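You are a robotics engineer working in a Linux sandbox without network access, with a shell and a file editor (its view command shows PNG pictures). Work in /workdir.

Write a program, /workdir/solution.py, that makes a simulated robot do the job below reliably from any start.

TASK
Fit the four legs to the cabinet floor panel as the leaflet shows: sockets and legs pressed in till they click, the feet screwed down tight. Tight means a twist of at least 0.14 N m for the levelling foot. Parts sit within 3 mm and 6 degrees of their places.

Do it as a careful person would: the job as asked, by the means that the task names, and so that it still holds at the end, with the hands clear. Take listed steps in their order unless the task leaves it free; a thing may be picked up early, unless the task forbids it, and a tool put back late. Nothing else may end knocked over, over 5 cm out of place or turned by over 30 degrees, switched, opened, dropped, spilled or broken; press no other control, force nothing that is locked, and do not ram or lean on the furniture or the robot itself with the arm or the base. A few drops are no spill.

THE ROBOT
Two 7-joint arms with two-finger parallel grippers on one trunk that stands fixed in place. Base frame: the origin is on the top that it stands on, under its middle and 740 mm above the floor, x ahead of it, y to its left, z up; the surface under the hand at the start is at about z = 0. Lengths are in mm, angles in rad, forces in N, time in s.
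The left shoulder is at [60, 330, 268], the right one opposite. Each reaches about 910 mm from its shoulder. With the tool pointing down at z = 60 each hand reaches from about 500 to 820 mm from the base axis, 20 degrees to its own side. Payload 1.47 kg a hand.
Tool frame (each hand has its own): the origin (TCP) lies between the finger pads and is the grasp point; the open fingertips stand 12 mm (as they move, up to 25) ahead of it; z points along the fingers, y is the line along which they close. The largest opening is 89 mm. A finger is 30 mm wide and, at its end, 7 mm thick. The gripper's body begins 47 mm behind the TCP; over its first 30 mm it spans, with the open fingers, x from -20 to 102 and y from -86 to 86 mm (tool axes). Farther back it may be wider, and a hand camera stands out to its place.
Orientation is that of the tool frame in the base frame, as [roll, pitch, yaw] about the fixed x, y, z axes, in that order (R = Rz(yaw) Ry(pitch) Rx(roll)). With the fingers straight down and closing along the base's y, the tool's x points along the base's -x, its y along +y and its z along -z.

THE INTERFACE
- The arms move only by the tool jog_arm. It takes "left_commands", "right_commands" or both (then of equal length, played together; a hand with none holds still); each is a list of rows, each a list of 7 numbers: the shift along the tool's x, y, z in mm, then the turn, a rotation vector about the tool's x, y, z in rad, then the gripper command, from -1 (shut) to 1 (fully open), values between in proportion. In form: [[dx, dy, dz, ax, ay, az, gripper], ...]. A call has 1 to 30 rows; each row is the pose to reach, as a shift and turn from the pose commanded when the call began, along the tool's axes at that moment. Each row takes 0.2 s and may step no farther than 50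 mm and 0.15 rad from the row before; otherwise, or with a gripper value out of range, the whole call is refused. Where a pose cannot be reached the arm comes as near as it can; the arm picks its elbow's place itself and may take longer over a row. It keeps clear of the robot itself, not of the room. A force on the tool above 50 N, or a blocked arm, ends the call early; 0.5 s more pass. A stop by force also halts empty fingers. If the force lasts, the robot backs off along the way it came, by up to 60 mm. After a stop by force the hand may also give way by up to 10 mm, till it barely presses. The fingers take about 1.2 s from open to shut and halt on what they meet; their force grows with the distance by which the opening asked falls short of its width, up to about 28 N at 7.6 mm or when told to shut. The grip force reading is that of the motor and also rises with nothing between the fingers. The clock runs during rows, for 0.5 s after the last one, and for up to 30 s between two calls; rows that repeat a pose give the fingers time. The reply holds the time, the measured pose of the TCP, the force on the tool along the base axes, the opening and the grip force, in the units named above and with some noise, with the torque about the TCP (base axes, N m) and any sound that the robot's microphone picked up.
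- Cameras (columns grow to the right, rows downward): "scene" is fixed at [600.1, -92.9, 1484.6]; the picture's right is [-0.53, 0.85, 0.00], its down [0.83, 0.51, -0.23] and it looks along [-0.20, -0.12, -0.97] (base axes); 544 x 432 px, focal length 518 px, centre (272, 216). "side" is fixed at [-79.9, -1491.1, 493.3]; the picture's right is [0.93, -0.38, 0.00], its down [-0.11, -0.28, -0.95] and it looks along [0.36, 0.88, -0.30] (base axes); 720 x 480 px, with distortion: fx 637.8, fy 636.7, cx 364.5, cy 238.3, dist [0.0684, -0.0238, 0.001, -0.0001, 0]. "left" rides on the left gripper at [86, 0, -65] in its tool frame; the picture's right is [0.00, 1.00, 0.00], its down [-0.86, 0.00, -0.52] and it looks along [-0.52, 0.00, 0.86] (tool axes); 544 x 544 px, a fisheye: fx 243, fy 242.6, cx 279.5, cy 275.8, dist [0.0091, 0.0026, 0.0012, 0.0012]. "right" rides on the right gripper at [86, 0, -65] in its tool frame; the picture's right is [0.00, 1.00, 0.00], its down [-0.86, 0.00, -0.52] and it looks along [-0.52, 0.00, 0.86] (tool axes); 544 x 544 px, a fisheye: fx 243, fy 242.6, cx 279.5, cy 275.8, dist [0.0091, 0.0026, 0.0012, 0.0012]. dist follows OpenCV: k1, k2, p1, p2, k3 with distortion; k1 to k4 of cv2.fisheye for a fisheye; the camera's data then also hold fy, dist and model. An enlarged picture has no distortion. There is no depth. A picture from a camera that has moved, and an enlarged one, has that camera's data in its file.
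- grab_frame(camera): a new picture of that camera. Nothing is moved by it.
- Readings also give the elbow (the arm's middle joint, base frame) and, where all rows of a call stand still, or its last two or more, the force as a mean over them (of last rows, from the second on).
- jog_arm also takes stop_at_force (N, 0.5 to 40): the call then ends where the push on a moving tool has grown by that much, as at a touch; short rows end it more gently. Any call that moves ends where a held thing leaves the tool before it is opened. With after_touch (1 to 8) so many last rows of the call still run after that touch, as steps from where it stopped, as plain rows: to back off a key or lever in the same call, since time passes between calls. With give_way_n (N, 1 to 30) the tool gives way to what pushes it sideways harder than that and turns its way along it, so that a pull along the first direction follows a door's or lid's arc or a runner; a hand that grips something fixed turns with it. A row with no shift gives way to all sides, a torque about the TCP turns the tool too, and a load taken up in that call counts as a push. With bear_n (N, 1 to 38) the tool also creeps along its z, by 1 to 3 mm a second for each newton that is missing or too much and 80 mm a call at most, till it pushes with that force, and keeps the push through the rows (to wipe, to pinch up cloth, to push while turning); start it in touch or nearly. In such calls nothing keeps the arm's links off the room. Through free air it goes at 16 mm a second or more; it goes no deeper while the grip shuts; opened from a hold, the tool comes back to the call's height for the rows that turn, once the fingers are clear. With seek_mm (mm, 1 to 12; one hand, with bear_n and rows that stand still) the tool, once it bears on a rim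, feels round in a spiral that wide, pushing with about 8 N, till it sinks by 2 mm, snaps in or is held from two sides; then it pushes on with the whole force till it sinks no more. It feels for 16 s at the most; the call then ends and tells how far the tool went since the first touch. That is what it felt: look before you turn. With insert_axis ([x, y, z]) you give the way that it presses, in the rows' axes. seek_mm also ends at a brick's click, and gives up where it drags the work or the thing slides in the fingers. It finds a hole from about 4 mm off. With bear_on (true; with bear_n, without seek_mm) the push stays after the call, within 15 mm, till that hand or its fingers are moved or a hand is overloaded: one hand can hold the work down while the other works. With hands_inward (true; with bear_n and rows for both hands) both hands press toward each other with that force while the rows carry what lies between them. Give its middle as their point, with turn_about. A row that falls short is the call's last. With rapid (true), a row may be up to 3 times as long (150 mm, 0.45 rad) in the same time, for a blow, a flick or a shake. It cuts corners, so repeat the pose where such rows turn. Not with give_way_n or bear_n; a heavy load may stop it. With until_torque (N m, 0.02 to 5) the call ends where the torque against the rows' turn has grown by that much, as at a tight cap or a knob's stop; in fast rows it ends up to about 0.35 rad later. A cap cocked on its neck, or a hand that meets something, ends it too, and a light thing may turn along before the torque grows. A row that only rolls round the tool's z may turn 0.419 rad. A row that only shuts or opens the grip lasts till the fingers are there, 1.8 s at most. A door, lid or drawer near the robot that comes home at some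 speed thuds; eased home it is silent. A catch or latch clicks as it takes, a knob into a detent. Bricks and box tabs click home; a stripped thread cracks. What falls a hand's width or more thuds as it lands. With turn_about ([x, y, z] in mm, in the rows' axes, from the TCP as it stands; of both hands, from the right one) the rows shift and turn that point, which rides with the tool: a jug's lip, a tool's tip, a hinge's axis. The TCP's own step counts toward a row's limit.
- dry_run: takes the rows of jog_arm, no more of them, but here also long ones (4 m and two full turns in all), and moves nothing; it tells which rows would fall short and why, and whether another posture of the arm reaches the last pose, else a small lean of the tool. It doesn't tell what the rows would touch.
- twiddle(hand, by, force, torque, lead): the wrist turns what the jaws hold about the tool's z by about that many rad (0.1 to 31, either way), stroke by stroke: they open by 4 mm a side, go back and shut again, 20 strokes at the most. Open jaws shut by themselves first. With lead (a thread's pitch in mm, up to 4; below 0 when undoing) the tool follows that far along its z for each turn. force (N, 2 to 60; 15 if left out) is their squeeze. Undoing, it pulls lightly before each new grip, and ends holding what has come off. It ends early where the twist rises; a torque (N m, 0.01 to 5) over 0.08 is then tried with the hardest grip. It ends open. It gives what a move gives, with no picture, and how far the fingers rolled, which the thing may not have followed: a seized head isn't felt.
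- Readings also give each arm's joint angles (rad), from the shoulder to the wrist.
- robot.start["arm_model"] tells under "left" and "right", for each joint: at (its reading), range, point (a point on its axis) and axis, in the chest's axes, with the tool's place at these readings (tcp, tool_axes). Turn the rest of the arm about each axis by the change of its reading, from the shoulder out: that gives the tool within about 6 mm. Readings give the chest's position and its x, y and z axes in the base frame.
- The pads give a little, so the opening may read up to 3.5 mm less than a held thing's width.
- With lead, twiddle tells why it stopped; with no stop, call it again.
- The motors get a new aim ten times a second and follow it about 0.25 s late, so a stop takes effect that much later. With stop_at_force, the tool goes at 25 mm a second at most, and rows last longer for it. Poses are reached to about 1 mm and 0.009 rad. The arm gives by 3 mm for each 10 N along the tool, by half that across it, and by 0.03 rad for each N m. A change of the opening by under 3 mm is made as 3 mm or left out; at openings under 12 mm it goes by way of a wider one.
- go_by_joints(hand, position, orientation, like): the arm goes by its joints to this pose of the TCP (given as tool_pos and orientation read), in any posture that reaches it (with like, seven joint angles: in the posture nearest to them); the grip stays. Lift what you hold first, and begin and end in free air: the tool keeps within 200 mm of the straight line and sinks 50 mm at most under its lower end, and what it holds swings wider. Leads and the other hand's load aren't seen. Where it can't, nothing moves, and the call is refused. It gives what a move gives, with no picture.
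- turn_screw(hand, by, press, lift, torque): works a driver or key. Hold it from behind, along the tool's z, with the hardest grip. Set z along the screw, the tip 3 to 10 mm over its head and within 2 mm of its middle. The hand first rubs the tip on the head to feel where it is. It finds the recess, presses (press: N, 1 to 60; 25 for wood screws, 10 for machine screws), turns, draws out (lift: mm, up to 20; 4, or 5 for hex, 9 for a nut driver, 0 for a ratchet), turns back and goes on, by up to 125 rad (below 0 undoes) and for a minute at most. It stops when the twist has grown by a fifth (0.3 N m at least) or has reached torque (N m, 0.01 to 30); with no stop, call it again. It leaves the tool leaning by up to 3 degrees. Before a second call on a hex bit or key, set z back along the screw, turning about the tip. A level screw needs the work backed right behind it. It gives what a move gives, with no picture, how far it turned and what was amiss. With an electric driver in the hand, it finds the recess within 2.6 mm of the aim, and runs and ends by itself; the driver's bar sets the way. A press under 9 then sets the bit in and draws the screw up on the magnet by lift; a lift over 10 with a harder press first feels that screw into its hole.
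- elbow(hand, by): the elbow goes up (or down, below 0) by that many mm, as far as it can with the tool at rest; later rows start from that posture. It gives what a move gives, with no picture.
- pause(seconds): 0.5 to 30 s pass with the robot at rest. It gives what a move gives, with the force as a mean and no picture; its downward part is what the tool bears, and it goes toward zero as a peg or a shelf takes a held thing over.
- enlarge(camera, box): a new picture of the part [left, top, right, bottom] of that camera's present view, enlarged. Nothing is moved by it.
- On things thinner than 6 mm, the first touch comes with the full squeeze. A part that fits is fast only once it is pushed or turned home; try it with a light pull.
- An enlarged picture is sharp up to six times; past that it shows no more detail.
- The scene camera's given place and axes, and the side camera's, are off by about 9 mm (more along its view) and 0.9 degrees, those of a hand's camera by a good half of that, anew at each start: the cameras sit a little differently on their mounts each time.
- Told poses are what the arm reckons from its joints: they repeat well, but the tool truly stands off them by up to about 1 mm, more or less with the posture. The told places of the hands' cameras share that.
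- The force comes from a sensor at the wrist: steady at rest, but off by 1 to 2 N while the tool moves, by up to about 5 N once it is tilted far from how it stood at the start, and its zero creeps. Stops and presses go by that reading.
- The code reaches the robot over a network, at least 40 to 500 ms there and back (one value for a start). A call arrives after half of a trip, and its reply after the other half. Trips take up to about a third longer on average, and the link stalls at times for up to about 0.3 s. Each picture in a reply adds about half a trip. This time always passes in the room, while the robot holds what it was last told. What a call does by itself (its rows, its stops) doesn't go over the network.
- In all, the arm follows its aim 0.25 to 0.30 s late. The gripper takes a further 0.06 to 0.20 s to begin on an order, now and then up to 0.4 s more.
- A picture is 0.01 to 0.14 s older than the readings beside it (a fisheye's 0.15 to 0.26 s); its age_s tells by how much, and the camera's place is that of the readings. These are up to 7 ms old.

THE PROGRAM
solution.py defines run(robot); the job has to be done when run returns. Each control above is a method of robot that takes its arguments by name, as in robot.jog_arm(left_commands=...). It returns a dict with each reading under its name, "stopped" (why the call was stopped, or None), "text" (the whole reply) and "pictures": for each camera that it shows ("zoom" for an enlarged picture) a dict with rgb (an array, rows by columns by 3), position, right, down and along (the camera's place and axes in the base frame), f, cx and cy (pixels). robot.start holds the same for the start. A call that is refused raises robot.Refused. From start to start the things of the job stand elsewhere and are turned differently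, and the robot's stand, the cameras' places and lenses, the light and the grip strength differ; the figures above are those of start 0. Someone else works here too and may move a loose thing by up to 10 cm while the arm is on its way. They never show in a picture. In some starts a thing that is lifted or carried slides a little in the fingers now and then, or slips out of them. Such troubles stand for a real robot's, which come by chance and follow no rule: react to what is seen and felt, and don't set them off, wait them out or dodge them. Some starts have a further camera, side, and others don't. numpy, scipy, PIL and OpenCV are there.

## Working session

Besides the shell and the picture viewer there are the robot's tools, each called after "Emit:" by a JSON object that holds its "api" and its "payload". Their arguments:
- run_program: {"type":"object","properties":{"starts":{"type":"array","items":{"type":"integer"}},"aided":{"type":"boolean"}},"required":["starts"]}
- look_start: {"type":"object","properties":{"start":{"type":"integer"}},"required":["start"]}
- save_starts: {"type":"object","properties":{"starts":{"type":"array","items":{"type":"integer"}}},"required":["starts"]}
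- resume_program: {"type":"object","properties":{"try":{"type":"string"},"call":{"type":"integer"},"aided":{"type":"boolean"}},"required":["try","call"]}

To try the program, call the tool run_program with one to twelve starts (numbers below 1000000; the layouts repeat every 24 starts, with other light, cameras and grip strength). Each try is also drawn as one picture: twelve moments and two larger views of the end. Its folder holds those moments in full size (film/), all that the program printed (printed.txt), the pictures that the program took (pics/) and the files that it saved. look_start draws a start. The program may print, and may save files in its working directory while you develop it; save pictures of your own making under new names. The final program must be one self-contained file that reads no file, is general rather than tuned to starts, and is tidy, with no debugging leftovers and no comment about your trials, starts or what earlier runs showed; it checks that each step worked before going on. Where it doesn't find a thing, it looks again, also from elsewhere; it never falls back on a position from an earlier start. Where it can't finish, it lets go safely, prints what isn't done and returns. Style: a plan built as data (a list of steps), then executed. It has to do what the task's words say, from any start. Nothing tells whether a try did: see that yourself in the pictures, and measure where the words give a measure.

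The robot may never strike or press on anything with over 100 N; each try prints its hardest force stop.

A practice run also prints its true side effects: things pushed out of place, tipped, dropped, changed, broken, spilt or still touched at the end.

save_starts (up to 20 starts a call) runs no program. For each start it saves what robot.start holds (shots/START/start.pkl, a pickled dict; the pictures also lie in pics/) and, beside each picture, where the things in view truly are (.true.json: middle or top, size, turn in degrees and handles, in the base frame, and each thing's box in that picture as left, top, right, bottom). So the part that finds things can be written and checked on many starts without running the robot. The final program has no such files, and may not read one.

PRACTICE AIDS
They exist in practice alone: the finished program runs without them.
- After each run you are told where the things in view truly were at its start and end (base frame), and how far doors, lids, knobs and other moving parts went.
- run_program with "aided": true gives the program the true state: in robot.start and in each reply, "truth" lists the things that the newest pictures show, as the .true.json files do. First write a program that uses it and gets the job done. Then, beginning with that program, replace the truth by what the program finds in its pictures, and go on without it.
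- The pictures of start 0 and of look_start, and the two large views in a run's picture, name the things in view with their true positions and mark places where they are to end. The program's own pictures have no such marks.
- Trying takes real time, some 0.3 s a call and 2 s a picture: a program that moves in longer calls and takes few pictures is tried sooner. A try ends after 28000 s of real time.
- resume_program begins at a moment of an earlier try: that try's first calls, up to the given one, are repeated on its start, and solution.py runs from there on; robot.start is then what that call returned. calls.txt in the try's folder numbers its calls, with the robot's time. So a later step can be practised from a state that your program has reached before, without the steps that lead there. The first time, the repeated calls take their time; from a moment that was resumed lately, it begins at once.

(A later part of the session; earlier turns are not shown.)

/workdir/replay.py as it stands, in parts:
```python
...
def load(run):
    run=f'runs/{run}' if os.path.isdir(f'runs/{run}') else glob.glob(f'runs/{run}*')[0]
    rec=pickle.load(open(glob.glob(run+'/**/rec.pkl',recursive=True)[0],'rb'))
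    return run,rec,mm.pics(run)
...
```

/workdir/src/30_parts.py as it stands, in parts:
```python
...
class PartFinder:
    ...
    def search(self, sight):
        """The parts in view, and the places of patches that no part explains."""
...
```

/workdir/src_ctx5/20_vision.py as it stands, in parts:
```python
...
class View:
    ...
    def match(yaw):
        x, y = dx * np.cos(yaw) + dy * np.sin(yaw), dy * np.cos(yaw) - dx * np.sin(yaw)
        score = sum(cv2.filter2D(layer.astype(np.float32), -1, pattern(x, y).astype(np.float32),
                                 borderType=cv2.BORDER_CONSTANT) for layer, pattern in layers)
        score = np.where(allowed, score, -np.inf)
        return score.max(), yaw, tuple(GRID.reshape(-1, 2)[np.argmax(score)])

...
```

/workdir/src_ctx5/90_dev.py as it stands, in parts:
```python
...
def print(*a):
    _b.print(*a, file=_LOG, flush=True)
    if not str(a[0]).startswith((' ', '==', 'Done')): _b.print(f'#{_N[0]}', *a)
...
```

```bash
cd /workdir; cat runs/031_start39/printed.txt | cut -c1-330
```

```text
turn 1.12 793.6 [182.6, -376.4, 151.2] [ 3.13  0.   -1.1 ] [ 0.76 -0.82 -0.63  2.83  2.64 -1.09 -1.49] 56.8 [1.6, 1.5, 1.0] [0.33, -0.21, 0.01] None None
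back 796.9 [182.2, -376.6, 150.1] [3.14 0.03 0.02] [ 1.11 -1.06 -0.77  2.88  2.47 -1.28 -2.25] 72.0 [0.1, -0.5, 0.7] [0.07, 0.02, 0.02] None None
turn 1.12 803.3 [183.2, -376.6, 151.1] [ 3.12  0.01 -1.11] [ 0.75 -0.8  -0.63  2.83  2.64 -1.09 -1.5 ] 56.8 [0.4, 0.9, 3.4] [0.19, -0.04, 0.01] None None
turn 1.12 813.0 [182.6, -376.8, 150.8] [ 3.12  0.01 -1.11] [ 0.76 -0.81 -0.64  2.83  2.64 -1.09 -1.49] 57.1 [-0.3, 1.1, 4.0] [0.19, -0.03, 0.01] None None
turn 1.12 822.8 [182.9, -377.4, 150.1] [ 3.12  0.01 -1.12] [ 0.75 -0.8  -0.64  2.83  2.64 -1.08 -1.5 ] 57.1 [0.9, 0.7, 3.6] [0.32, -0.1, 0.01] None None
turn 1.12 832.9 [182.7, -376.9, 149.6] [ 3.12  0.01 -1.11] [ 0.76 -0.8  -0.64  2.83  2.64 -1.09 -1.49] 57.1 [-0.4, -0.2, 3.6] [0.05, 0.09, 0.03] None None
turn 1.12 842.9 [182.7, -377.5, 149.2] [ 3.12  0.01 -1.11] [ 0.76 -0.81 -0.65  2.83  2.63 -1.09 -1.49] 56.8 [-0.3, 0.5, 4.0] [0.17, -0.04, 0.01] None None
back 846.3 [182.2, -377.2, 148.4] [3.14 0.02 0.02] [ 1.11 -1.07 -0.77  2.88  2.46 -1.28 -2.24] 72.5 [0.0, -0.3, 0.5] [0.05, 0.0, 0.01] None None
turn 1.12 852.8 [183.0, -377.2, 148.6] [ 3.12  0.01 -1.1 ] [ 0.76 -0.8  -0.64  2.83  2.64 -1.08 -1.5 ] 56.3 [1.2, 0.8, 3.7] [0.17, -0.15, 0.02] None None
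turn 1.12 862.5 [182.3, -376.6, 148.3] [ 3.12  0.   -1.11] [ 0.76 -0.81 -0.64  2.84  2.63 -1.08 -1.48] 56.0 [0.0, 1.1, 3.8] [0.19, -0.04, 0.02] None None
turn 1.12 872.3 [182.5, -377.5, 147.3] [ 3.12  0.01 -1.11] [ 0.76 -0.8  -0.65  2.83  2.63 -1.08 -1.5 ] 56.0 [0.0, 0.8, 3.3] [0.23, -0.06, 0.01] None None
turn 1.12 882.2 [182.6, -376.5, 146.8] [ 3.12  0.   -1.1 ] [ 0.76 -0.81 -0.64  2.84  2.63 -1.08 -1.48] 56.3 [0.5, 1.4, 4.0] [0.19, -0.07, 0.01] None None
turn 1.12 892.1 [182.7, -376.7, 146.7] [ 3.12  0.01 -1.1 ] [ 0.76 -0.8  -0.65  2.84  2.63 -1.08 -1.5 ] 56.3 [0.7, 0.3, 3.5] [0.16, -0.06, 0.01] None None
back 895.5 [182.0, -377.1, 145.5] [3.14 0.02 0.03] [ 1.11 -1.07 -0.78  2.89  2.45 -1.27 -2.25] 72.0 [-0.3, -0.1, 0.5] [0.01, -0.04, 0.02] None None
turn 1.12 902.1 [182.7, -376.8, 145.9] [ 3.12  0.01 -1.1 ] [ 0.77 -0.8  -0.65  2.84  2.63 -1.07 -1.5 ] 56.8 [0.6, 0.3, 3.3] [0.06, -0.11, 0.01] None None
turn 1.12 911.8 [182.3, -376.7, 145.2] [ 3.12  0.   -1.09] [ 0.77 -0.8  -0.65  2.84  2.63 -1.07 -1.49] 56.8 [-0.3, -0.3, 3.2] [0.14, 0.01, 0.02] None None
turn 1.12 921.7 [182.0, -376.9, 145.2] [ 3.13  0.01 -1.09] [ 0.77 -0.82 -0.65  2.85  2.62 -1.08 -1.48] 57.1 [0.7, -0.1, 3.7] [0.11, -0.16, 0.02] None None
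turn 1.12 931.6 [182.4, -377.1, 144.1] [ 3.12  0.01 -1.08] [ 0.77 -0.8  -0.66  2.84  2.62 -1.07 -1.5 ] 56.8 [-0.3, 0.5, 2.8] [0.17, 0.01, 0.02] None None
turn 1.12 941.5 [182.9, -377.0, 144.0] [ 3.12  0.01 -1.09] [ 0.78 -0.8  -0.66  2.84  2.62 -1.07 -1.49] 56.8 [0.3, 1.0, 3.4] [0.19, -0.11, 0.02] None None
back 944.8 [182.1, -377.6, 143.5] [3.14 0.02 0.04] [ 1.11 -1.07 -0.78  2.9   2.44 -1.26 -2.25] 72.0 [-0.1, -0.1, 0.5] [0.0, 0.0, 0.02] None None
turn 1.12 951.2 [182.0, -377.6, 143.8] [ 3.12  0.01 -1.09] [ 0.78 -0.81 -0.66  2.85  2.62 -1.07 -1.49] 56.3 [0.2, 0.1, 3.7] [-0.01, -0.05, 0.02] None None
turn 1.13 960.9 [182.7, -376.9, 143.1] [ 3.12  0.   -1.09] [ 0.77 -0.8  -0.65  2.85  2.62 -1.06 -1.49] 56.0 [0.5, 0.8, 4.0] [0.19, -0.11, 0.02] None None
turn 1.12 970.7 [182.4, -377.2, 142.0] [ 3.12  0.01 -1.08] [ 0.78 -0.8  -0.67  2.85  2.62 -1.07 -1.5 ] 56.3 [-0.4, 1.5, 3.6] [0.22, -0.1, 0.02] None None
turn 1.12 980.7 [182.9, -377.2, 141.8] [ 3.12  0.01 -1.08] [ 0.78 -0.8  -0.67  2.84  2.61 -1.07 -1.5 ] 56.3 [-0.3, 1.5, 3.5] [0.11, -0.13, 0.02] None None
turn 1.13 990.5 [182.4, -377.1, 142.0] [ 3.12  0.01 -1.07] [ 0.78 -0.81 -0.67  2.85  2.61 -1.07 -1.5 ] 56.8 [-0.5, 1.1, 3.9] [0.15, 0.01, 0.03] None None
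back 994.0 [182.0, -377.7, 140.4] [3.14 0.02 0.06] [ 1.12 -1.07 -0.8   2.9   2.44 -1.26 -2.27] 72.5 [-0.3, -0.1, 0.4] [0.01, -0.03, 0.03] None None
turn 1.12 1000.4 [182.8, -376.7, 140.8] [ 3.12  0.01 -1.06] [ 0.8  -0.81 -0.67  2.85  2.61 -1.07 -1.5 ] 56.8 [0.2, 0.5, 3.7] [0.14, -0.16, 0.01] None None
turn 1.12 1010.6 [182.3, -376.6, 140.7] [ 3.12  0.   -1.06] [ 0.8  -0.81 -0.67  2.85  2.61 -1.07 -1.49] 56.8 [-0.1, 1.0, 3.7] [0.21, -0.09, 0.02] None None
turn 1.13 1020.5 [182.6, -377.0, 139.9] [ 3.12  0.01 -1.07] [ 0.79 -0.8  -0.67  2.85  2.61 -1.06 -1.5 ] 56.8 [0.1, 0.4, 3.9] [0.09, -0.13, 0.02] None None
[('cabin', [371.0, -338.0, 9.0], 38.0), ('level', [181.0, -378.0, 131.0], -105.0), ('corne', [181.0, -378.0, 28.0], -13.0), ('threa', [181.0, -378.0, 77.0], 177.0)]
```

```bash
cd /workdir; python3 - <<'E'
import re,glob,pickle
for f in sorted(glob.glob('runs/023_*/log.txt')+glob.glob('runs/022_*/log.txt')):
    out=[];tot=None
    for l in open(f):
        if l.startswith('== screw'): 
            if tot is not None: out.append(f'{tot:.1f}')
            tot=0
        m=re.search(r'fingers rolled=([\d.]+)',l)
        if m: tot+=float(m[1])
    if tot is not None: out.append(f'{tot:.1f}')
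    print(f[5:16],out)
rec=pickle.load(open('runs/023_start39/rec.pkl','rb'))
for r in rec:
    if r['n'] in (50,51,52,53): print(r['n'],r['call'],[(t['name'][:5],t['centre'],t['yaw']) for t in r['truth'] if abs(t['centre'][0]-180)+abs(t['centre'][1]+377)<20])
E
awk '/== screw down foot 2/,/== screw down foot 3/' runs/023_start39/log.txt | grep "twi r" | grep -v "rolled=0.0 " | sed 's/{.*} q\[[^]]*\]//' | cut -c1-150
```

```text
022_start24 ['18.6', '18.6', '18.6', '18.6']
022_start27 ['18.9', '18.9', '18.9', '18.6']
022_start32 ['18.7', '18.6', '19.5', '18.6']
022_start35 ['18.6', '18.9', '19.5', '18.9']
022_start36 ['18.9', '18.6', '18.9', '18.6']
022_start37 ['18.6', '18.6', '18.6', '18.9']
022_start39 ['18.9', '18.7', '18.9', '18.6']
022_start40 ['19.5', '18.9', '19.4', '18.6']
022_start41 ['18.6', '18.9', '18.6', '0.0']
022_start44 ['18.6', '18.6', '18.9', '19.1']
022_start45 ['18.6', '18.6', '18.6', '19.0']
022_start46 ['18.9', '18.6', '18.9', '18.6']
023_start39 ['19.1', '19.8', '18.6', '19.1']
023_start41 []
023_start49 ['18.6', '18.6', '18.6', '18.6']
023_start50 ['18.9', '19.1', '18.6', '19.1']
023_start52 ['18.6', '18.6', '18.6', '19.1']
023_start53 ['18.6', '18.6', '18.9', '18.6']
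023_start54 ['19.2', '18.9', '19.1', '19.1']
023_start55 ['18.6', '19.1', '18.6', '19.1']
023_start64 ['19.1', '18.6', '18.9', '18.9']
023_start65 ['18.6', '18.6', '18.6', '19.1']
023_start67 ['18.6', '18.6', '18.9', '18.6']
023_start68 ['18.6', '18.6', '19.1', '18.8']
50 336 [('level', [180.0, -375.0, 201.0], 102.0), ('corne', [181.0, -378.0, 28.0], -13.0), ('threa', [181.0, -378.0, 76.0], 22.0)]
51 540 [('level', [181.0, -378.0, 123.0], 43.0), ('corne', [181.0, -378.0, 28.0], -13.0), ('threa', [181.0, -378.0, 76.0], 22.0)]
52 545 [('level', [181.0, -378.0, 123.0], 43.0), ('corne', [181.0, -378.0, 28.0], -13.0), ('threa', [181.0, -378.0, 76.0], 22.0)]
53 597 [('level', [181.0, -378.0, 121.0], 85.0), ('corne', [181.0, -378.0, 28.0], -20.0), ('threa', [181.0, -378.0, 76.0], 0.0)]
  #346 t790 twi r [ 181.8 -377.9  150.3] tilt2 w70.0 F[-0.1, -0.4, 0.6]  fingers rolled=0.646 strokes=2
  #348 t805 twi r [ 181.8 -378.3  149.9] tilt2 w70.0 F[0.1, -0.4, 0.1]  fingers rolled=0.646 strokes=1
  #350 t813 twi r [ 181.7 -378.   149.1] tilt2 w70.0 F[-0.2, -0.3, 0.7]  fingers rolled=0.646 strokes=1
  #352 t828 twi r [ 181.8 -377.9  149.5] tilt2 w70.3 F[-0.2, -0.1, 0.5]  fingers rolled=0.646 strokes=1
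  #354 t843 twi r [ 181.7 -377.8  149.8] tilt2 w69.7 F[0.2, -0.3, 0.6]  fingers rolled=0.646 strokes=2
  #484 t1108 twi r [ 181.  -378.1  140.7] tilt0 w69.2 F[-0.9, -0.2, 0.4]  fingers rolled=0.646 strokes=2
  #486 t1129 twi r [ 180.8 -377.9  140.4] tilt1 w70.0 F[-0.5, -0.4, 0.5]  fingers rolled=0.646 strokes=2
  #488 t1150 twi r [ 181.1 -378.   141.1] tilt1 w69.7 F[-0.2, -0.1, 0.3]  fingers rolled=0.646 strokes=2
  #490 t1170 twi r [ 181.2 -378.   141.4] tilt1 w70.8 F[-0.3, -0.4, 0.5]  fingers rolled=0.646 strokes=2
  #492 t1192 twi r [ 180.7 -377.9  142.1] tilt1 w69.7 F[-0.6, -0.7, 0.4]  fingers rolled=0.646 strokes=2
  #494 t1212 twi r [ 180.8 -377.9  142.1] tilt1 w70.0 F[-0.4, -0.5, 0.7]  fingers rolled=0.646 strokes=2
  #496 t1233 twi r [ 180.8 -377.9  141.9] tilt1 w69.7 F[-0.6, 0.0, 0.6]  fingers rolled=0.646 strokes=2
  #498 t1254 twi r [ 180.6 -378.   143.1] tilt2 w70.3 F[-0.7, -0.3, 0.6]  fingers rolled=0.646 strokes=2
  #504 t1283 twi r [ 180.5 -378.2  140.3] tilt1 w69.2 F[-0.6, -0.2, 0.1]  fingers rolled=0.593 strokes=2
  #506 t1304 twi r [ 180.4 -378.1  140.8] tilt1 w70.0 F[-0.3, -0.5, 0.8]  fingers rolled=0.593 strokes=2
  #508 t1325 twi r [ 180.6 -378.1  141.5] tilt1 w70.3 F[-0.2, -0.2, 0.4]  fingers rolled=0.593 strokes=2
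  #510 t1346 twi r [ 180.1 -378.2  142.2] tilt1 w70.0 F[-0.6, -0.3, 0.5]  fingers rolled=0.593 strokes=2
  #513 t1368 twi r [ 180.4 -378.5  140.1] tilt0 w70.0 F[-0.3, -0.4, 0.6]  fingers rolled=0.593 strokes=2
  #515 t1390 twi r [ 180.5 -378.2  140.2] tilt0 w70.8 F[-0.4, -0.1, 0.6]  fingers rolled=0.593 strokes=2
  #517 t1411 twi r [ 179.6 -378.1  140.8] tilt0 w69.7 F[-0.3, -0.3, 0.5]  fingers rolled=0.593 strokes=2
  #534 t1459 twi r [ 180.  -377.7  141.4] tilt0 w69.7 F[-0.5, -0.4, 0.5]  fingers rolled=0.698 strokes=2
  #536 t1481 twi r [ 179.6 -377.7  141.7] tilt0 w70.3 F[-0.8, -0.1, 0.9]  fingers rolled=0.698 strokes=2
  #549 t1522 twi r [ 180.7 -378.2  144.6] tilt0 w56.8 F[-1.0, -0.1, 1.0]  fingers rolled=0.716 strokes=2 STOP the arm has no room for the strokes
  #552 t1544 twi r [ 180.6 -378.3  145.1] tilt0 w70.3 F[-0.4, -0.5, 0.8]  fingers rolled=0.698 strokes=2
  #564 t1583 twi r [ 181.4 -378.   143.6] tilt0 w70.0 F[-0.7, -0.3, 0.9]  fingers rolled=0.75 strokes=2
  #566 t1604 twi r [ 180.6 -378.4  143.5] tilt0 w69.7 F[-0.2, -0.4, 0.9]  fingers rolled=0.75 strokes=2
  #568 t1632 twi r [ 180.6 -378.2  145. ] tilt1 w70.0 F[-0.7, -0.2, 0.6]  fingers rolled=0.75 strokes=3
  #571 t1655 twi r [ 180.2 -378.2  142.3] tilt0 w69.2 F[-0.7, -0.4, 1.1]  fingers rolled=0.75 strokes=2
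  #573 t1676 twi r [ 179.9 -378.   142.1] tilt1 w69.7 F[-0.6, -0.3, 0.8]  fingers rolled=0.75 strokes=2
  #591 t1721 twi r [ 179.9 -378.   139.5] tilt0 w70.0 F[-0.8, -0.2, 0.6]  fingers rolled=0.646 strokes=1
  #593 t1742 twi r [ 180.2 -378.1  139.6] tilt0 w70.3 F[-0.8, -0.2, 1.1]  fingers rolled=0.017 strokes=2 STOP the twist at the wrist rose to the torqu
```

```bash
cd /workdir; cat > solution.py <<'E'
import numpy as np
from scipy.spatial.transform import Rotation as R
def run(robot):
    r=robot.start
    g=2*70/89-1
    def show(n,r): print(n,r['t'],r['right_tool_pos'],np.round(r['right_orientation'],3),np.round(r['right_joint angles'],2),r['right_gripper_width'],r['right_force'],r.get('fingers rolled'),r.get('strokes'),r['stopped'])
    p0=np.array(r['right_tool_pos']);R0=R.from_euler('xyz',r['right_orientation']).as_matrix()
    out=(p0-(60,-330,0))*(1,1,0);out/=np.linalg.norm(out)
    show('start',{**r,'stopped':None})
    for lean,shift,roll in ((0,0,0),(0.02,0,0),(0.04,0,0),(0.04,0,0),(0,2,0),(0,0,0.4),(0,0,-0.4),(0,0,0.8),(-0.03,0,0),(0.06,0,0),(0,0,0)):
        r=robot.jog_arm(right_commands=[[0,0,0,0,0,0,g]])
        Rg=R.from_rotvec(lean*np.cross((0,0,1),out)).as_matrix()@R0@R.from_rotvec((0,0,roll)).as_matrix()
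        Rn=R.from_euler('xyz',r['right_orientation']).as_matrix()
        step=np.r_[Rn.T@(p0+shift*out-r['right_tool_pos']),R.from_matrix(Rn.T@Rg).as_rotvec()]
        r=robot.jog_arm(right_commands=[[*(step*k/14),g] for k in range(1,15)])
        show(f'  at {lean} {shift} {roll}',r)
        r=robot.twiddle(hand='right',by=0.6,force=20,torque=0.22,lead=3.0)
        show('twiddle',r)
    robot.grab_frame(camera='right')
E
```

```text
(no output)
```

Emit:
{"api": "resume_program", "payload": {"try": "runs/023_start39", "call": 359, "aided": true}}

```text
start 39: the program ran to its end; ended at 1025 s after 34 calls; force stops 0; side effects: lg foot0 is still touched; picture: runs/032_start39/film.png
truly, at the start (base frame, mm): cabinet floor panel middle [371.0, -337.0, 9.0], turned 38.0 degrees; corner socket middle [209.0, -113.0, 22.0], turned -137.0 degrees; threaded leg middle [289.0, -34.0, 16.0], turned -95.0 degrees; levelling foot middle [60.0, 87.0, 20.0], turned 140.0 degrees; corner socket middle [599.0, -535.0, 22.0], turned -9.0 degrees; threaded leg middle [763.0, -515.0, 16.0], turned -42.0 degrees; levelling foot middle [672.0, -604.0, 20.0], turned 65.0 degrees; corner socket middle [7.0, -208.0, 22.0], turned -4.0 degrees; threaded leg middle [173.0, 181.0, 16.0], turned 1.0 degrees; levelling foot middle [163.0, 3.0, 20.0], turned -51.0 degrees; corner socket middle [642.0, -441.0, 22.0], turned -75.0 degrees; threaded leg middle [486.0, -549.0, 16.0], turned -49.0 degrees; levelling foot middle [906.0, -319.0, 20.0], turned -142.0 degrees; leaflet middle [539.0, 20.0, 133.0], turned -48.0 degrees
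truly, at the end (base frame, mm): cabinet floor panel middle [371.0, -338.0, 9.0], turned 38.0 degrees; corner socket middle [457.0, -163.0, 28.0], turned -118.0 degrees; threaded leg middle [457.0, -163.0, 76.0], turned -151.0 degrees; levelling foot middle [181.0, -378.0, 131.0], turned 90.0 degrees; corner socket middle [285.0, -512.0, 28.0], turned -35.0 degrees; threaded leg middle [562.0, -297.0, 76.0], turned -57.0 degrees; levelling foot middle [672.0, -604.0, 20.0], turned 65.0 degrees; corner socket middle [181.0, -378.0, 28.0], turned -13.0 degrees; threaded leg middle [181.0, -378.0, 77.0], turned 12.0 degrees; levelling foot middle [457.0, -163.0, 121.0], turned -60.0 degrees; corner socket middle [562.0, -297.0, 28.0], turned -53.0 degrees; threaded leg middle [285.0, -512.0, 76.0], turned -38.0 degrees; levelling foot middle [906.0, -319.0, 20.0], turned -142.0 degrees; carpenter pencil middle [345.0, 414.0, 4.0], turned -59.0 degrees; leaflet middle [539.0, 20.0, 133.0], turned -48.0 degrees
1.02 -1.07 -0.77  2.86  2.5  -1.26 -2.57] 70.0 [0.0, -0.4, 0.6] 0.593 2 None
  at 0.04 0 0 929.2 [180.3, -377.3, 151.5] [-3.094  0.016  0.138] [ 1.   -1.04 -0.76  2.86  2.51 -1.24 -2.5 ] 70.0 [0.1, -0.2, 0.5] None None None
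twiddle 948.8 [180.3, -377.2, 152.8] [-3.081e+00  3.000e-03  2.360e-01] [ 1.02 -1.08 -0.77  2.86  2.5  -1.26 -2.58] 70.3 [-0.3, -0.2, 0.6] 0.593 2 None
  at 0 2 0 953.7 [182.5, -377.9, 151.8] [-3.121 -0.011  0.133] [ 0.98 -1.04 -0.72  2.88  2.51 -1.23 -2.48] 70.3 [-0.4, -0.1, 0.3] None None None
twiddle 956.8 [182.5, -377.9, 152.0] [-3.121 -0.011  0.126] [ 0.98 -1.04 -0.72  2.88  2.51 -1.23 -2.48] 56.3 [-0.5, 0.0, 0.7] 0.0 0 the wrist has no room to roll
  at 0 0 0.4 961.9 [181.0, -377.6, 151.1] [-3.112 -0.012 -0.122] [ 1.11 -1.18 -0.75  2.91  2.45 -1.32 -2.08] 70.0 [-0.3, -0.1, 0.4] None None None
twiddle 981.7 [180.8, -378.1, 152.3] [-3.121 -0.028  0.382] [ 1.19 -1.27 -0.76  2.92  2.41 -1.4  -2.49] 70.8 [-0.4, -0.2, 0.6] 0.593 2 None
  at 0 0 -0.4 986.7 [180.8, -377.2, 151.7] [-3.124 -0.026  0.525] [ 1.23 -1.3  -0.77  2.93  2.4  -1.42 -2.58] 70.8 [-0.5, 0.1, 0.4] None None None
twiddle 989.7 [180.8, -377.2, 152.0] [-3.124 -0.026  0.531] [ 1.23 -1.3  -0.77  2.92  2.4  -1.43 -2.59] 57.1 [-0.5, -0.1, 0.8] 0.0 0 the wrist has no room to roll
  at 0 0 0.8 993.7 [180.6, -377.0, 151.5] [-3.117 -0.016  0.035] [ 1.09 -1.16 -0.74  2.9   2.46 -1.31 -2.25] 69.7 [-0.4, -0.1, 0.3] None None None
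twiddle 996.4 [180.6, -377.0, 151.7] [-3.116 -0.016  0.035] [ 1.09 -1.16 -0.74  2.9   2.46 -1.31 -2.25] 56.3 [-0.4, -0.4, 0.5] 0.0 0 the wrist has no room to roll
  at -0.03 0 0 1000.6 [180.6, -377.1, 151.6] [-3.115 -0.016  0.044] [ 1.07 -1.14 -0.74  2.9   2.47 -1.29 -2.29] 70.0 [-0.2, -0.1, 0.4] None None None
twiddle 1004.0 [180.6, -377.1, 151.8] [-3.115 -0.016  0.044] [ 1.07 -1.14 -0.74  2.9   2.47 -1.29 -2.29] 56.8 [0.0, -0.1, 0.6] 0.0 0 the wrist has no room to roll
  at 0.06 0 0 1009.4 [180.9, -377.8, 152.0] [-3.088  0.033  0.131] [ 1.12 -1.14 -0.81  2.86  2.46 -1.32 -2.37] 70.0 [-0.4, -0.4, 0.8] None None None
twiddle 1016.0 [181.1, -376.4, 152.2] [-3.119  0.052 -0.471] [ 0.93 -0.95 -0.75  2.83  2.56 -1.19 -1.99] 70.8 [-0.5, 0.0, 0.0] 0.593 1 None
  at 0 0 0 1020.9 [180.3, -377.7, 152.2] [-3.117 -0.018  0.131] [ 1.07 -1.14 -0.74  2.9   2.47 -1.3  -2.38] 70.8 [-0.3, 0.1, 0.7] None None None
twiddle 1024.0 [180.4, -377.7, 152.3] [-3.116 -0.018  0.129] [ 1.06 -1.14 -0.74  2.9   2.47 -1.3  -2.38] 56.8 [-0.6, 0.3, 0.9] 0.0 0 the wrist has no room to roll
```

```bash
cd /workdir; cat runs/032_start39/printed.txt | cut -c1-230
```

```text
start 883.3 [180.5, -377.4, 151.8] [-3.117 -0.018  0.131] [ 0.97 -1.05 -0.71  2.88  2.51 -1.23 -2.48] 69.2 [-0.2, -0.5, 0.5] None None None
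  at 0 0 0 888.2 [180.5, -377.4, 151.8] [-3.117 -0.018  0.131] [ 0.97 -1.05 -0.71  2.88  2.51 -1.23 -2.48] 69.2 [-0.2, -0.3, 0.7] None None None
twiddle 891.2 [180.5, -377.5, 152.0] [-3.116 -0.017  0.131] [ 0.97 -1.05 -0.71  2.88  2.51 -1.23 -2.48] 56.8 [-0.2, -0.6, 0.8] 0.0 0 the wrist has no room to roll
  at 0.02 0 0 896.6 [180.6, -377.6, 151.9] [-3.11  -0.007  0.131] [ 0.97 -1.05 -0.73  2.87  2.51 -1.23 -2.49] 70.3 [-0.1, -0.2, 0.8] None None None
twiddle 899.6 [180.4, -377.2, 151.5] [-3.108e+00 -2.000e-03  1.290e-01] [ 0.98 -1.04 -0.73  2.87  2.51 -1.23 -2.49] 56.8 [-0.1, -0.3, 0.8] 0.0 0 the wrist has no room to roll
  at 0.04 0 0 905.0 [180.7, -377.4, 151.3] [-3.096  0.019  0.129] [ 0.99 -1.03 -0.77  2.86  2.51 -1.23 -2.5 ] 70.3 [-0.3, -0.4, 0.5] None None None
twiddle 924.3 [180.3, -378.1, 152.7] [-3.093  0.009  0.225] [ 1.02 -1.07 -0.77  2.86  2.5  -1.26 -2.57] 70.0 [0.0, -0.4, 0.6] 0.593 2 None
  at 0.04 0 0 929.2 [180.3, -377.3, 151.5] [-3.094  0.016  0.138] [ 1.   -1.04 -0.76  2.86  2.51 -1.24 -2.5 ] 70.0 [0.1, -0.2, 0.5] None None None
twiddle 948.8 [180.3, -377.2, 152.8] [-3.081e+00  3.000e-03  2.360e-01] [ 1.02 -1.08 -0.77  2.86  2.5  -1.26 -2.58] 70.3 [-0.3, -0.2, 0.6] 0.593 2 None
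  at 0 2 0 953.7 [182.5, -377.9, 151.8] [-3.121 -0.011  0.133] [ 0.98 -1.04 -0.72  2.88  2.51 -1.23 -2.48] 70.3 [-0.4, -0.1, 0.3] None None None
twiddle 956.8 [182.5, -377.9, 152.0] [-3.121 -0.011  0.126] [ 0.98 -1.04 -0.72  2.88  2.51 -1.23 -2.48] 56.3 [-0.5, 0.0, 0.7] 0.0 0 the wrist has no room to roll
  at 0 0 0.4 961.9 [181.0, -377.6, 151.1] [-3.112 -0.012 -0.122] [ 1.11 -1.18 -0.75  2.91  2.45 -1.32 -2.08] 70.0 [-0.3, -0.1, 0.4] None None None
twiddle 981.7 [180.8, -378.1, 152.3] [-3.121 -0.028  0.382] [ 1.19 -1.27 -0.76  2.92  2.41 -1.4  -2.49] 70.8 [-0.4, -0.2, 0.6] 0.593 2 None
  at 0 0 -0.4 986.7 [180.8, -377.2, 151.7] [-3.124 -0.026  0.525] [ 1.23 -1.3  -0.77  2.93  2.4  -1.42 -2.58] 70.8 [-0.5, 0.1, 0.4] None None None
twiddle 989.7 [180.8, -377.2, 152.0] [-3.124 -0.026  0.531] [ 1.23 -1.3  -0.77  2.92  2.4  -1.43 -2.59] 57.1 [-0.5, -0.1, 0.8] 0.0 0 the wrist has no room to roll
  at 0 0 0.8 993.7 [180.6, -377.0, 151.5] [-3.117 -0.016  0.035] [ 1.09 -1.16 -0.74  2.9   2.46 -1.31 -2.25] 69.7 [-0.4, -0.1, 0.3] None None None
twiddle 996.4 [180.6, -377.0, 151.7] [-3.116 -0.016  0.035] [ 1.09 -1.16 -0.74  2.9   2.46 -1.31 -2.25] 56.3 [-0.4, -0.4, 0.5] 0.0 0 the wrist has no room to roll
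  at -0.03 0 0 1000.6 [180.6, -377.1, 151.6] [-3.115 -0.016  0.044] [ 1.07 -1.14 -0.74  2.9   2.47 -1.29 -2.29] 70.0 [-0.2, -0.1, 0.4] None None None
twiddle 1004.0 [180.6, -377.1, 151.8] [-3.115 -0.016  0.044] [ 1.07 -1.14 -0.74  2.9   2.47 -1.29 -2.29] 56.8 [0.0, -0.1, 0.6] 0.0 0 the wrist has no room to roll
  at 0.06 0 0 1009.4 [180.9, -377.8, 152.0] [-3.088  0.033  0.131] [ 1.12 -1.14 -0.81  2.86  2.46 -1.32 -2.37] 70.0 [-0.4, -0.4, 0.8] None None None
twiddle 1016.0 [181.1, -376.4, 152.2] [-3.119  0.052 -0.471] [ 0.93 -0.95 -0.75  2.83  2.56 -1.19 -1.99] 70.8 [-0.5, 0.0, 0.0] 0.593 1 None
  at 0 0 0 1020.9 [180.3, -377.7, 152.2] [-3.117 -0.018  0.131] [ 1.07 -1.14 -0.74  2.9   2.47 -1.3  -2.38] 70.8 [-0.3, 0.1, 0.7] None None None
twiddle 1024.0 [180.4, -377.7, 152.3] [-3.116 -0.018  0.129] [ 1.06 -1.14 -0.74  2.9   2.47 -1.3  -2.38] 56.8 [-0.6, 0.3, 0.9] 0.0 0 the wrist has no room to roll
```

```bash
cd /workdir; sed -n '338,345p;357,361p' runs/023_start39/calls.txt; echo; sed -n '338,345p;357,361p' runs/032_start39/calls.txt; grep -c REFUSED runs/023_start39/log.txt; diff <(head -359 runs/023_start39/calls.txt) <(head -359 runs/032_start39/calls.txt) | head -12; awk '/== press in leg 2/,/== press in leg 3/' runs/023_start39/log.txt | grep -v "go_ \|refine" | cut -c1-220
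```

```text
338 761.2 s jog_arm
339 762.8 s jog_arm
340 764.2 s jog_arm
341 766.9 s twiddle
342 768.5 s jog_arm
343 770.0 s jog_arm
344 790.5 s twiddle
345 792.0 s jog_arm
357 851.7 s jog_arm
358 854.8 s twiddle
359 856.4 s jog_arm
360 857.6 s jog_arm
361 860.4 s twiddle

338 755.3 s jog_arm
339 756.9 s jog_arm
340 758.3 s jog_arm
341 785.6 s twiddle
342 786.8 s jog_arm
343 788.1 s jog_arm
344 808.2 s twiddle
345 809.9 s jog_arm
357 878.6 s jog_arm
358 881.7 s twiddle
359 883.3 s jog_arm
360 884.4 s jog_arm
361 888.2 s jog_arm
2
104,287c104,287
< 104 202.0 s go_by_joints
< 105 203.7 s go_by_joints
< 106 206.2 s go_by_joints
< 107 209.1 s go_by_joints
< 108 210.5 s pause
< 109 210.9 s grab_frame
< 110 213.3 s jog_arm
< 111 215.4 s jog_arm
< 112 216.7 s jog_arm
< 113 219.2 s jog_arm
< 114 223.1 s jog_arm
== press in leg 2 (call 188, real 346s)
    transfer (0.5s) left l0(173,182,1)r339e1.0 angle -60 open 52.5 cost 2.4 hole [ 176.58 -374.63] spot None
  #192 pic 35 left
    search (0.1s) f0(162,1)r292e2.3 f0(59,87)r266e0.5 l0(174,180,1)r231e1.9
    notice (0.3s)  | loose fffflll doubts 6
  #193 t379 jog l [185.4 179.4  92.6] tilt30 w52.4 F[0.2, 0.6, 0.2] 
  #194 t382 jog l [187.1 179.7  34.1] tilt30 w52.4 F[0.4, 0.1, 0.3] {'stop_at_force': 6.0}
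  #195 t384 jog l [186.6 180.   33.9] tilt30 w32.8 F[0.4, 0.1, 0.4] 
  #196 t386 jog l [186.8 180.1 134. ] tilt30 w32.8 F[0.2, 0.3, -0.5] 
  #201 pic 36 left
    find_hold (0.1s) end [47.62  0.   48.12] d [-0.52  0.14  0.26] tilt -1.3 sup 0.68 hits 42
  #202 t398 jog l [ 196.6 -371.3  150.6] tilt59 w32.8 F[0.8, 0.0, 0.0] 
  #203 t400 jog l [ 196.3 -371.9  120.6] tilt59 w32.8 F[0.4, 0.0, -0.1] {'stop_at_force': 5.0}
  #204 t401 jog l [ 197.6 -371.4  119.7] tilt59 w32.8 F[0.5, -0.1, 0.2] 
  #205 t403 jog l [ 195.8 -371.9  113.2] tilt59 w32.8 F[-0.3, 0.2, 1.1] {'stop_at_force': 5.0} STOP stopped in row 5 (left hand): touch
  #206 t406 jog l [ 197.2 -371.6  105.7] tilt59 w32.5 F[-0.7, 1.1, 0.1] {'bear_n': 10}
  #207 t409 jog l [ 196.6 -372.1   88.2] tilt60 w32.5 F[-2.7, 14.8, 27.0] {'bear_n': 26.599999999999998} heard=snap
  #208 t411 jog l [ 196.6 -372.    88.3] tilt60 w48.4 F[0.4, 0.2, 0.4] 
  #209 t414 jog l [ 195.1 -373.   163.2] tilt59 w48.4 F[0.5, 0.2, -0.2] 
  #210 t416 jog l [ 195.1 -372.9  163.7] tilt59 w88.5 F[0.5, 0.2, 0.1] 
  #212 pic 37 left
    seat_error (0.0s) 0.2 sup 0.51
    notice (0.1s)  | loose ffffll doubts 6
Done: press in leg 2
== press in leg 3 (call 212, real 388s)
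```

```bash
cd /workdir; python3 - <<'E'
import re,glob,pickle,numpy as np
runs=sorted(glob.glob('runs/02[0-3]_*/log.txt')+glob.glob('runs/01[5-9]_*/log.txt'))
print(len(runs))
for f in runs:
    L=open(f).read().split('\n')
    for i,l in enumerate(L):
        if 'slipped' in l:
            prev=[x for x in L[max(0,i-6):i] if re.match(r'  #\d+ t',x)]
            m=[re.search(r'\[([^\]]*)\]',x)[1] for x in prev[-3:-1]]
            nxt=next((x for x in L[i:] if 'transfer' in x),'')
            print(f[5:-8],l.split(':')[0][-14:],m,re.sub(r' open.*spot',' spot',nxt.split(')',1)[-1])[:80])
E
```

```text
36
021_start16 ss in socket 4 ['323.8 104.3  43.9', '324.4 103.8 114.3']  right s0(324,104)r252e0.3 angle 0 spot None
021_start16 ew down foot 4 ['438.   59.7  40.2', '438.   59.7 139.4']  left f1(455,100)r251 angle 135 spot [363.47 123.47  18.58]
021_start17 ew down foot 3 [' 401.7 -277.2   39.1', ' 401.8 -276.7  120.7']  left f2(400,-243,3)r257e1.6 angle 75 spot [350.  80.  18.]
021_start19 ss in socket 1 [' 92.1 206.8 149.1', ' 92.1 206.7 149.1']  right s1(201,246)r334e2.2 angle 150 spot [350.   130.98  51.07]
022_start40 ew down foot 2 [' 419.8 -607.5  140.2', ' 419.9 -607.2   62.6']  right f0(250,-720)r272 angle 0 spot None
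022_start41 press in leg 3 [' 508.8 -331.2  132.3', ' 506.8 -248.4  143.9']  right l0(447,-247,-82)r341e0.2 angle -105 spot [ 500.  -377.5   16.3]
022_start41 ew down foot 3 [' 381.3 -262.4  138.4', ' 381.5 -262.6  138.7']  right f2(156,-363,-93)r258e1.9 angle 30 spot [ 470. -430.    0.]
022_start44 press in leg 3 ['682.8 332.5  33.1', '682.7 332.  128.8']  left l0(694,343,-126)r264e0.3 angle -45 spot None
023_start41 press in leg 1 ['437.8 509.7  32.9', '438.5 509.7 127.8']  left l0(608,534,35)r366e2.0 angle 75 spot None
023_start54 press in leg 4 ['178.9 694.6 132.8', '198.3 682.1 125.7']  left l0(166,681,52)r318e0.2 angle -45 spot None
023_start64 ss in socket 3 [' 243.9 -628.1   43.5', ' 244.3 -628.2  144.3']  right s0(244,-628)r317e0.2 angle 0 spot None
```

```bash
cd /workdir; cat src/30_parts.py; cat edit.py
```

```text
# ----------------------------------------------------------- the loose parts

SIGHT = 680.0       # parts are looked for up to this far from a hand camera
Fit = namedtuple('Fit', 'score area part')


class PartFinder:
    """Explains the patches of one hand-camera view that are neither wood nor panel."""

    def __init__(self, view, scene):
        self.view, self.scene = view, scene
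        self.kinds = [kind for kind in SHAPES if scene.needed(kind)]
        pixels = np.stack(np.meshgrid(*(np.arange(0.5, size, 2) for size in view.size[::-1])), -1)
        self.places = cv2.resize(view.ground(pixels, PANEL[2]).astype(np.float32), view.size[::-1])
        on_panel = scene.inset(scene.panel, PANEL, self.places) > 3
        on_bench = scene.inset(scene.bench, BENCH, self.places) > 35
        self.range = length(self.places - view.pose[:3, 3])
        dark = view.grey < 0.42 * view.level
        bluish = (view.tint < -0.085) & (view.grey < 1.05 * view.level)
        neutral = (view.tint < WOOD_TINT / 2) & (view.grey < 1.1 * view.level)
        white = cv2.dilate(view.grey * (on_panel & view.clear), np.ones((81, 81), np.uint8))
        patch = np.where(on_panel, dark | bluish | (view.grey < 0.5 * white), neutral | (dark & (view.tint * view.grey < 0.11 * view.level)))
        corners = np.array(list(itertools.product(*((-size / 2 - 3, size / 2 + 3) for size in PANEL[:2]), (0, PANEL[2]))))
        panel_side = view.hull(apply(scene.panel, corners)) & ~on_panel
        doubtful = (panel_side | ~on_bench) & ~(bluish & on_bench) & (view.grey > 0.25 * view.level)
        self.known = view.clear & ~doubtful & (self.range < SIGHT + 150)
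        self.patch = cv2.morphologyEx((patch & self.known).astype(np.uint8), cv2.MORPH_OPEN, disc(1)) > 0
        self.yellow = (view.tint > 1.0) & (view.rgb[..., 1] > 0.6 * view.rgb[..., RED]) & self.known & on_bench
        self.yellow &= view.rgb[..., RED] > 0.7 * view.level
        for hole in range(len(HOLES)):
            self.explain(scene.stack(hole) or ((PANEL[2] - 1, PANEL[2], HOLE_RADIUS + 2),), scene.hole_pose(hole))

    def cover(self, shape, pose):
        return fill(np.zeros(self.view.size, np.uint8), silhouette(self.view, shape, self.view.to_camera @ pose))

    def explain(self, shape, pose):
        self.known &= cv2.dilate(self.cover(shape, pose), disc(2)) == 0

    def shares(self, part):
        """How much of a part's image is in plain view, how much of that is patch, and how much around it."""
        cover = self.cover(part.shape, part.pose)
        x, y, width, height = cv2.boundingRect(cover)
        margin = max(2, min(width, height) // 7)
        window = np.s_[max(y - 2 * margin, 0):y + height + 2 * margin, max(x - 2 * margin, 0):x + width + 2 * margin]
        cover, known, patch = cover[window], self.known[window], self.patch[window]
        inside = (cv2.erode(cover, disc(1)) > 0) & known
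        around = (cv2.dilate(cover, disc(margin + 1)) > cv2.dilate(cover, disc(1))) & known
        if inside.sum() < 40:
            return 0, 0, 1, inside, window
        whole = cv2.contourArea(cv2.convexHull(np.concatenate(
            silhouette(self.view, part.shape, self.view.to_camera @ part.pose))))
        return (cover & known).sum() / whole, patch[inside].mean(), patch[around].sum() / (around.sum() + 1), inside, window

    def refine(self, kind, rest, xy, yaw):
        """Fit one guess to the edges and judge it."""
        view, shape = self.view, SHAPES[kind]
        floor = self.scene.floor((*xy, 0))
        start = resting_pose(kind, rest, (0, 0), yaw, floor)
        distance = length((*xy, floor) - view.pose[:3, 3])
        scale = view.focal[0] / distance
        values, support, hits = fit_edges(
            [view], lambda view, relative: part_outline(view, shape, relative),
            lambda view, values: view.to_camera @ flat_pose(*(xy + values[:2]), values[2]) @ start,
            (15, 15, 0.3 if abs(start[2, 2]) < 0.99 else 1e-6), [round(2 + size * scale) for size in (7, 5, 3, 2, 0)])
        part = Part(kind, rest, flat_pose(*(xy + values[:2]), values[2]) @ start, distance)
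        shown, filled, spill, inside, window = self.shares(part)
        if shown < 0.45 or filled < 0.7 or hits < 12 or self.yellow[window][inside].mean() > 0.01:
            return Fit(0, 0, part)
        brightness = np.percentile(view.grey[window][inside], 75) / view.level
        wrong_colour = max(0.58 - brightness, 0) if kind == 'foot' else max(brightness - 0.55, 0)
        score = support * min(filled + 0.1, 1) - 0.5 * spill - len(self.kinds) * wrong_colour - 0.06 * (rest > 0)
        part.distance = distance / min(shown + 0.15, 1) ** 2 / np.clip(score / 0.6, 0.5, 1)
        return Fit(score, inside.sum(), part)

    def guesses(self, seed, rests, every_heading=False):
        """For each kind of rest, the place and heading near a pixel that best cover the patch."""
        view = self.view
        reach = int(min(115 * view.focal[0] / self.range[seed[1], seed[0]], 220)) + 4
        zoom = min(36 / reach, 1)
        size = round(2 * reach * zoom)
        warp = np.array([[zoom, 0, (reach - seed[0]) * zoom], [0, zoom, (reach - seed[1]) * zoom]])
        evidence = cv2.warpAffine(self.known * (2 * self.patch.astype(np.float32) - 1), warp, (size, size))
        floor = self.scene.floor(self.places[seed[1], seed[0]])
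        found = []
        for kind, rest in rests:
            options = []
            standing = abs(np.sin(RESTS[kind][rest])) > 0.99
            for yaw in [0] if standing else np.arange(19) * 2 * np.pi / 19:
                middle = Part(kind, rest, resting_pose(kind, rest, (0, 0), yaw, floor)).middle
                pose = resting_pose(kind, rest, view.ground(seed, middle[2])[:2], yaw, floor)
                polygons = [(polygon - seed + reach) * zoom
                            for polygon in silhouette(view, SHAPES[kind], view.to_camera @ pose)]
                cover = fill(np.zeros((size, size), np.uint8), polygons)
                x, y, width, height = cv2.boundingRect(cover)
                if min(width, height) < 2:
                    continue
                cover = cover[y:y + height, x:x + width].astype(np.float32)
                gain = cv2.matchTemplate(evidence, cover, cv2.TM_CCORR)
                # The seed has to stay inside the part.
                rows, columns = size // 2 - np.array(np.nonzero(cover))
                valid = (rows >= 0) & (columns >= 0) & (rows < gain.shape[0]) & (columns < gain.shape[1])
                if valid.any():
                    rows, columns = rows[valid], columns[valid]
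                    best = np.argmax(gain[rows, columns])
                    pixel = seed + np.array([columns[best] - x, rows[best] - y]) / zoom
                    options.append((gain[rows[best], columns[best]], kind, rest, view.ground(pixel, middle[2])[:2], yaw))
            if every_heading or standing:
                found += options
            elif options:
                *best, yaw = max(options, key=lambda option: option[0])
                found += [(*best, yaw), (*best, yaw + np.pi)]
        most = max((guess[0] for guess in found), default=0)
        return [guess[1:] for guess in found if guess[0] > (0.7 if every_heading else 0.5) * most]

    def identify(self, seed):
        """The part that best explains the patch at a pixel, or None. Less usual rests are tried only in doubt."""
        usual = [(kind, 0) for kind in self.kinds]
        unusual = [(kind, rest) for kind in self.kinds for rest in range(1, len(RESTS[kind]))]
        fits = [self.refine(*guess) for guess in self.guesses(seed, usual)]
        if all(fit.score < 0.75 for fit in fits):
            former = [(old.kind, old.rest, old.middle[:2], yaw_of(old.pose)) for old in self.scene.loose
                      if old.kind in self.kinds and self.cover(old.shape, old.pose)[seed[1], seed[0]]]
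            fits += [self.refine(*guess) for guess in self.guesses(seed, unusual) + former]
        if all(fit.score < 0.55 for fit in fits) and self.range[seed[1], seed[0]] < 400:
            fits += [self.refine(*guess) for guess in self.guesses(seed, usual + unusual, every_heading=True)]
        largest = max((fit.area for fit in fits), default=0)
        rated = sorted(((fit.score + 0.3 * fit.area / largest, fit.part) for fit in fits if fit.score > 0.3),
                       key=lambda option: -option[0])
        if not rated:
            return None
        rating, part = rated[0]
        rival = max((score for score, other in rated if not other.is_like(part)), default=0)
        part.distance /= min(0.5 + 5 * (rating - rival), 1)
        return part

    def search(self, sight):
        """The parts in view, and the places of patches that no part explains."""
        parts, doubts = [], []
        tried = self.range > sight
        for _ in range(20):
            thickness = cv2.distanceTransform((self.patch & self.known).astype(np.uint8), cv2.DIST_L2, 3)
            thickness *= (thickness > 2.5) * ~tried * self.range / self.view.focal[0]
            seed = np.array(cv2.minMaxLoc(thickness)[3])
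            if thickness.max() < 10:
                break
            part = self.identify(seed)
            if part:
                parts.append(part)
                self.explain(part.shape, part.pose)
            else:
                doubts.append(self.places[seed[1], seed[0]])
                tried |= length(self.places - doubts[-1]) < 35
        return parts, doubts

    def is_gone(self, part):
        shown, filled = self.shares(part)[:2]
        return shown > 0.5 and filled < 0.4

    def clutter(self):
        """Places of the black and yellow things that are no part of the job."""
        count, _, stats, centres = cv2.connectedComponentsWithStats(self.yellow.astype(np.uint8))
        return [self.view.ground(centres[i], 45)[:2] for i in range(1, count) if stats[i, cv2.CC_STAT_AREA] > 15]


def sub(p,*pairs):
    p='/workdir/src/'+p
    s=open(p).read()
    for a,b in pairs:
        assert s.count(a)==1,(p,a,s.count(a))
        s=s.replace(a,b)
    open(p,'w').write(s)
def between(p,a,b,new):
    p='/workdir/src/'+p
    s=open(p).read()
    assert s.count(a)==1,(a,s.count(a))
    i=s.index(a); j=s.index(b,i+1)
    open(p,'w').write(s[:i]+new+s[j:])
```

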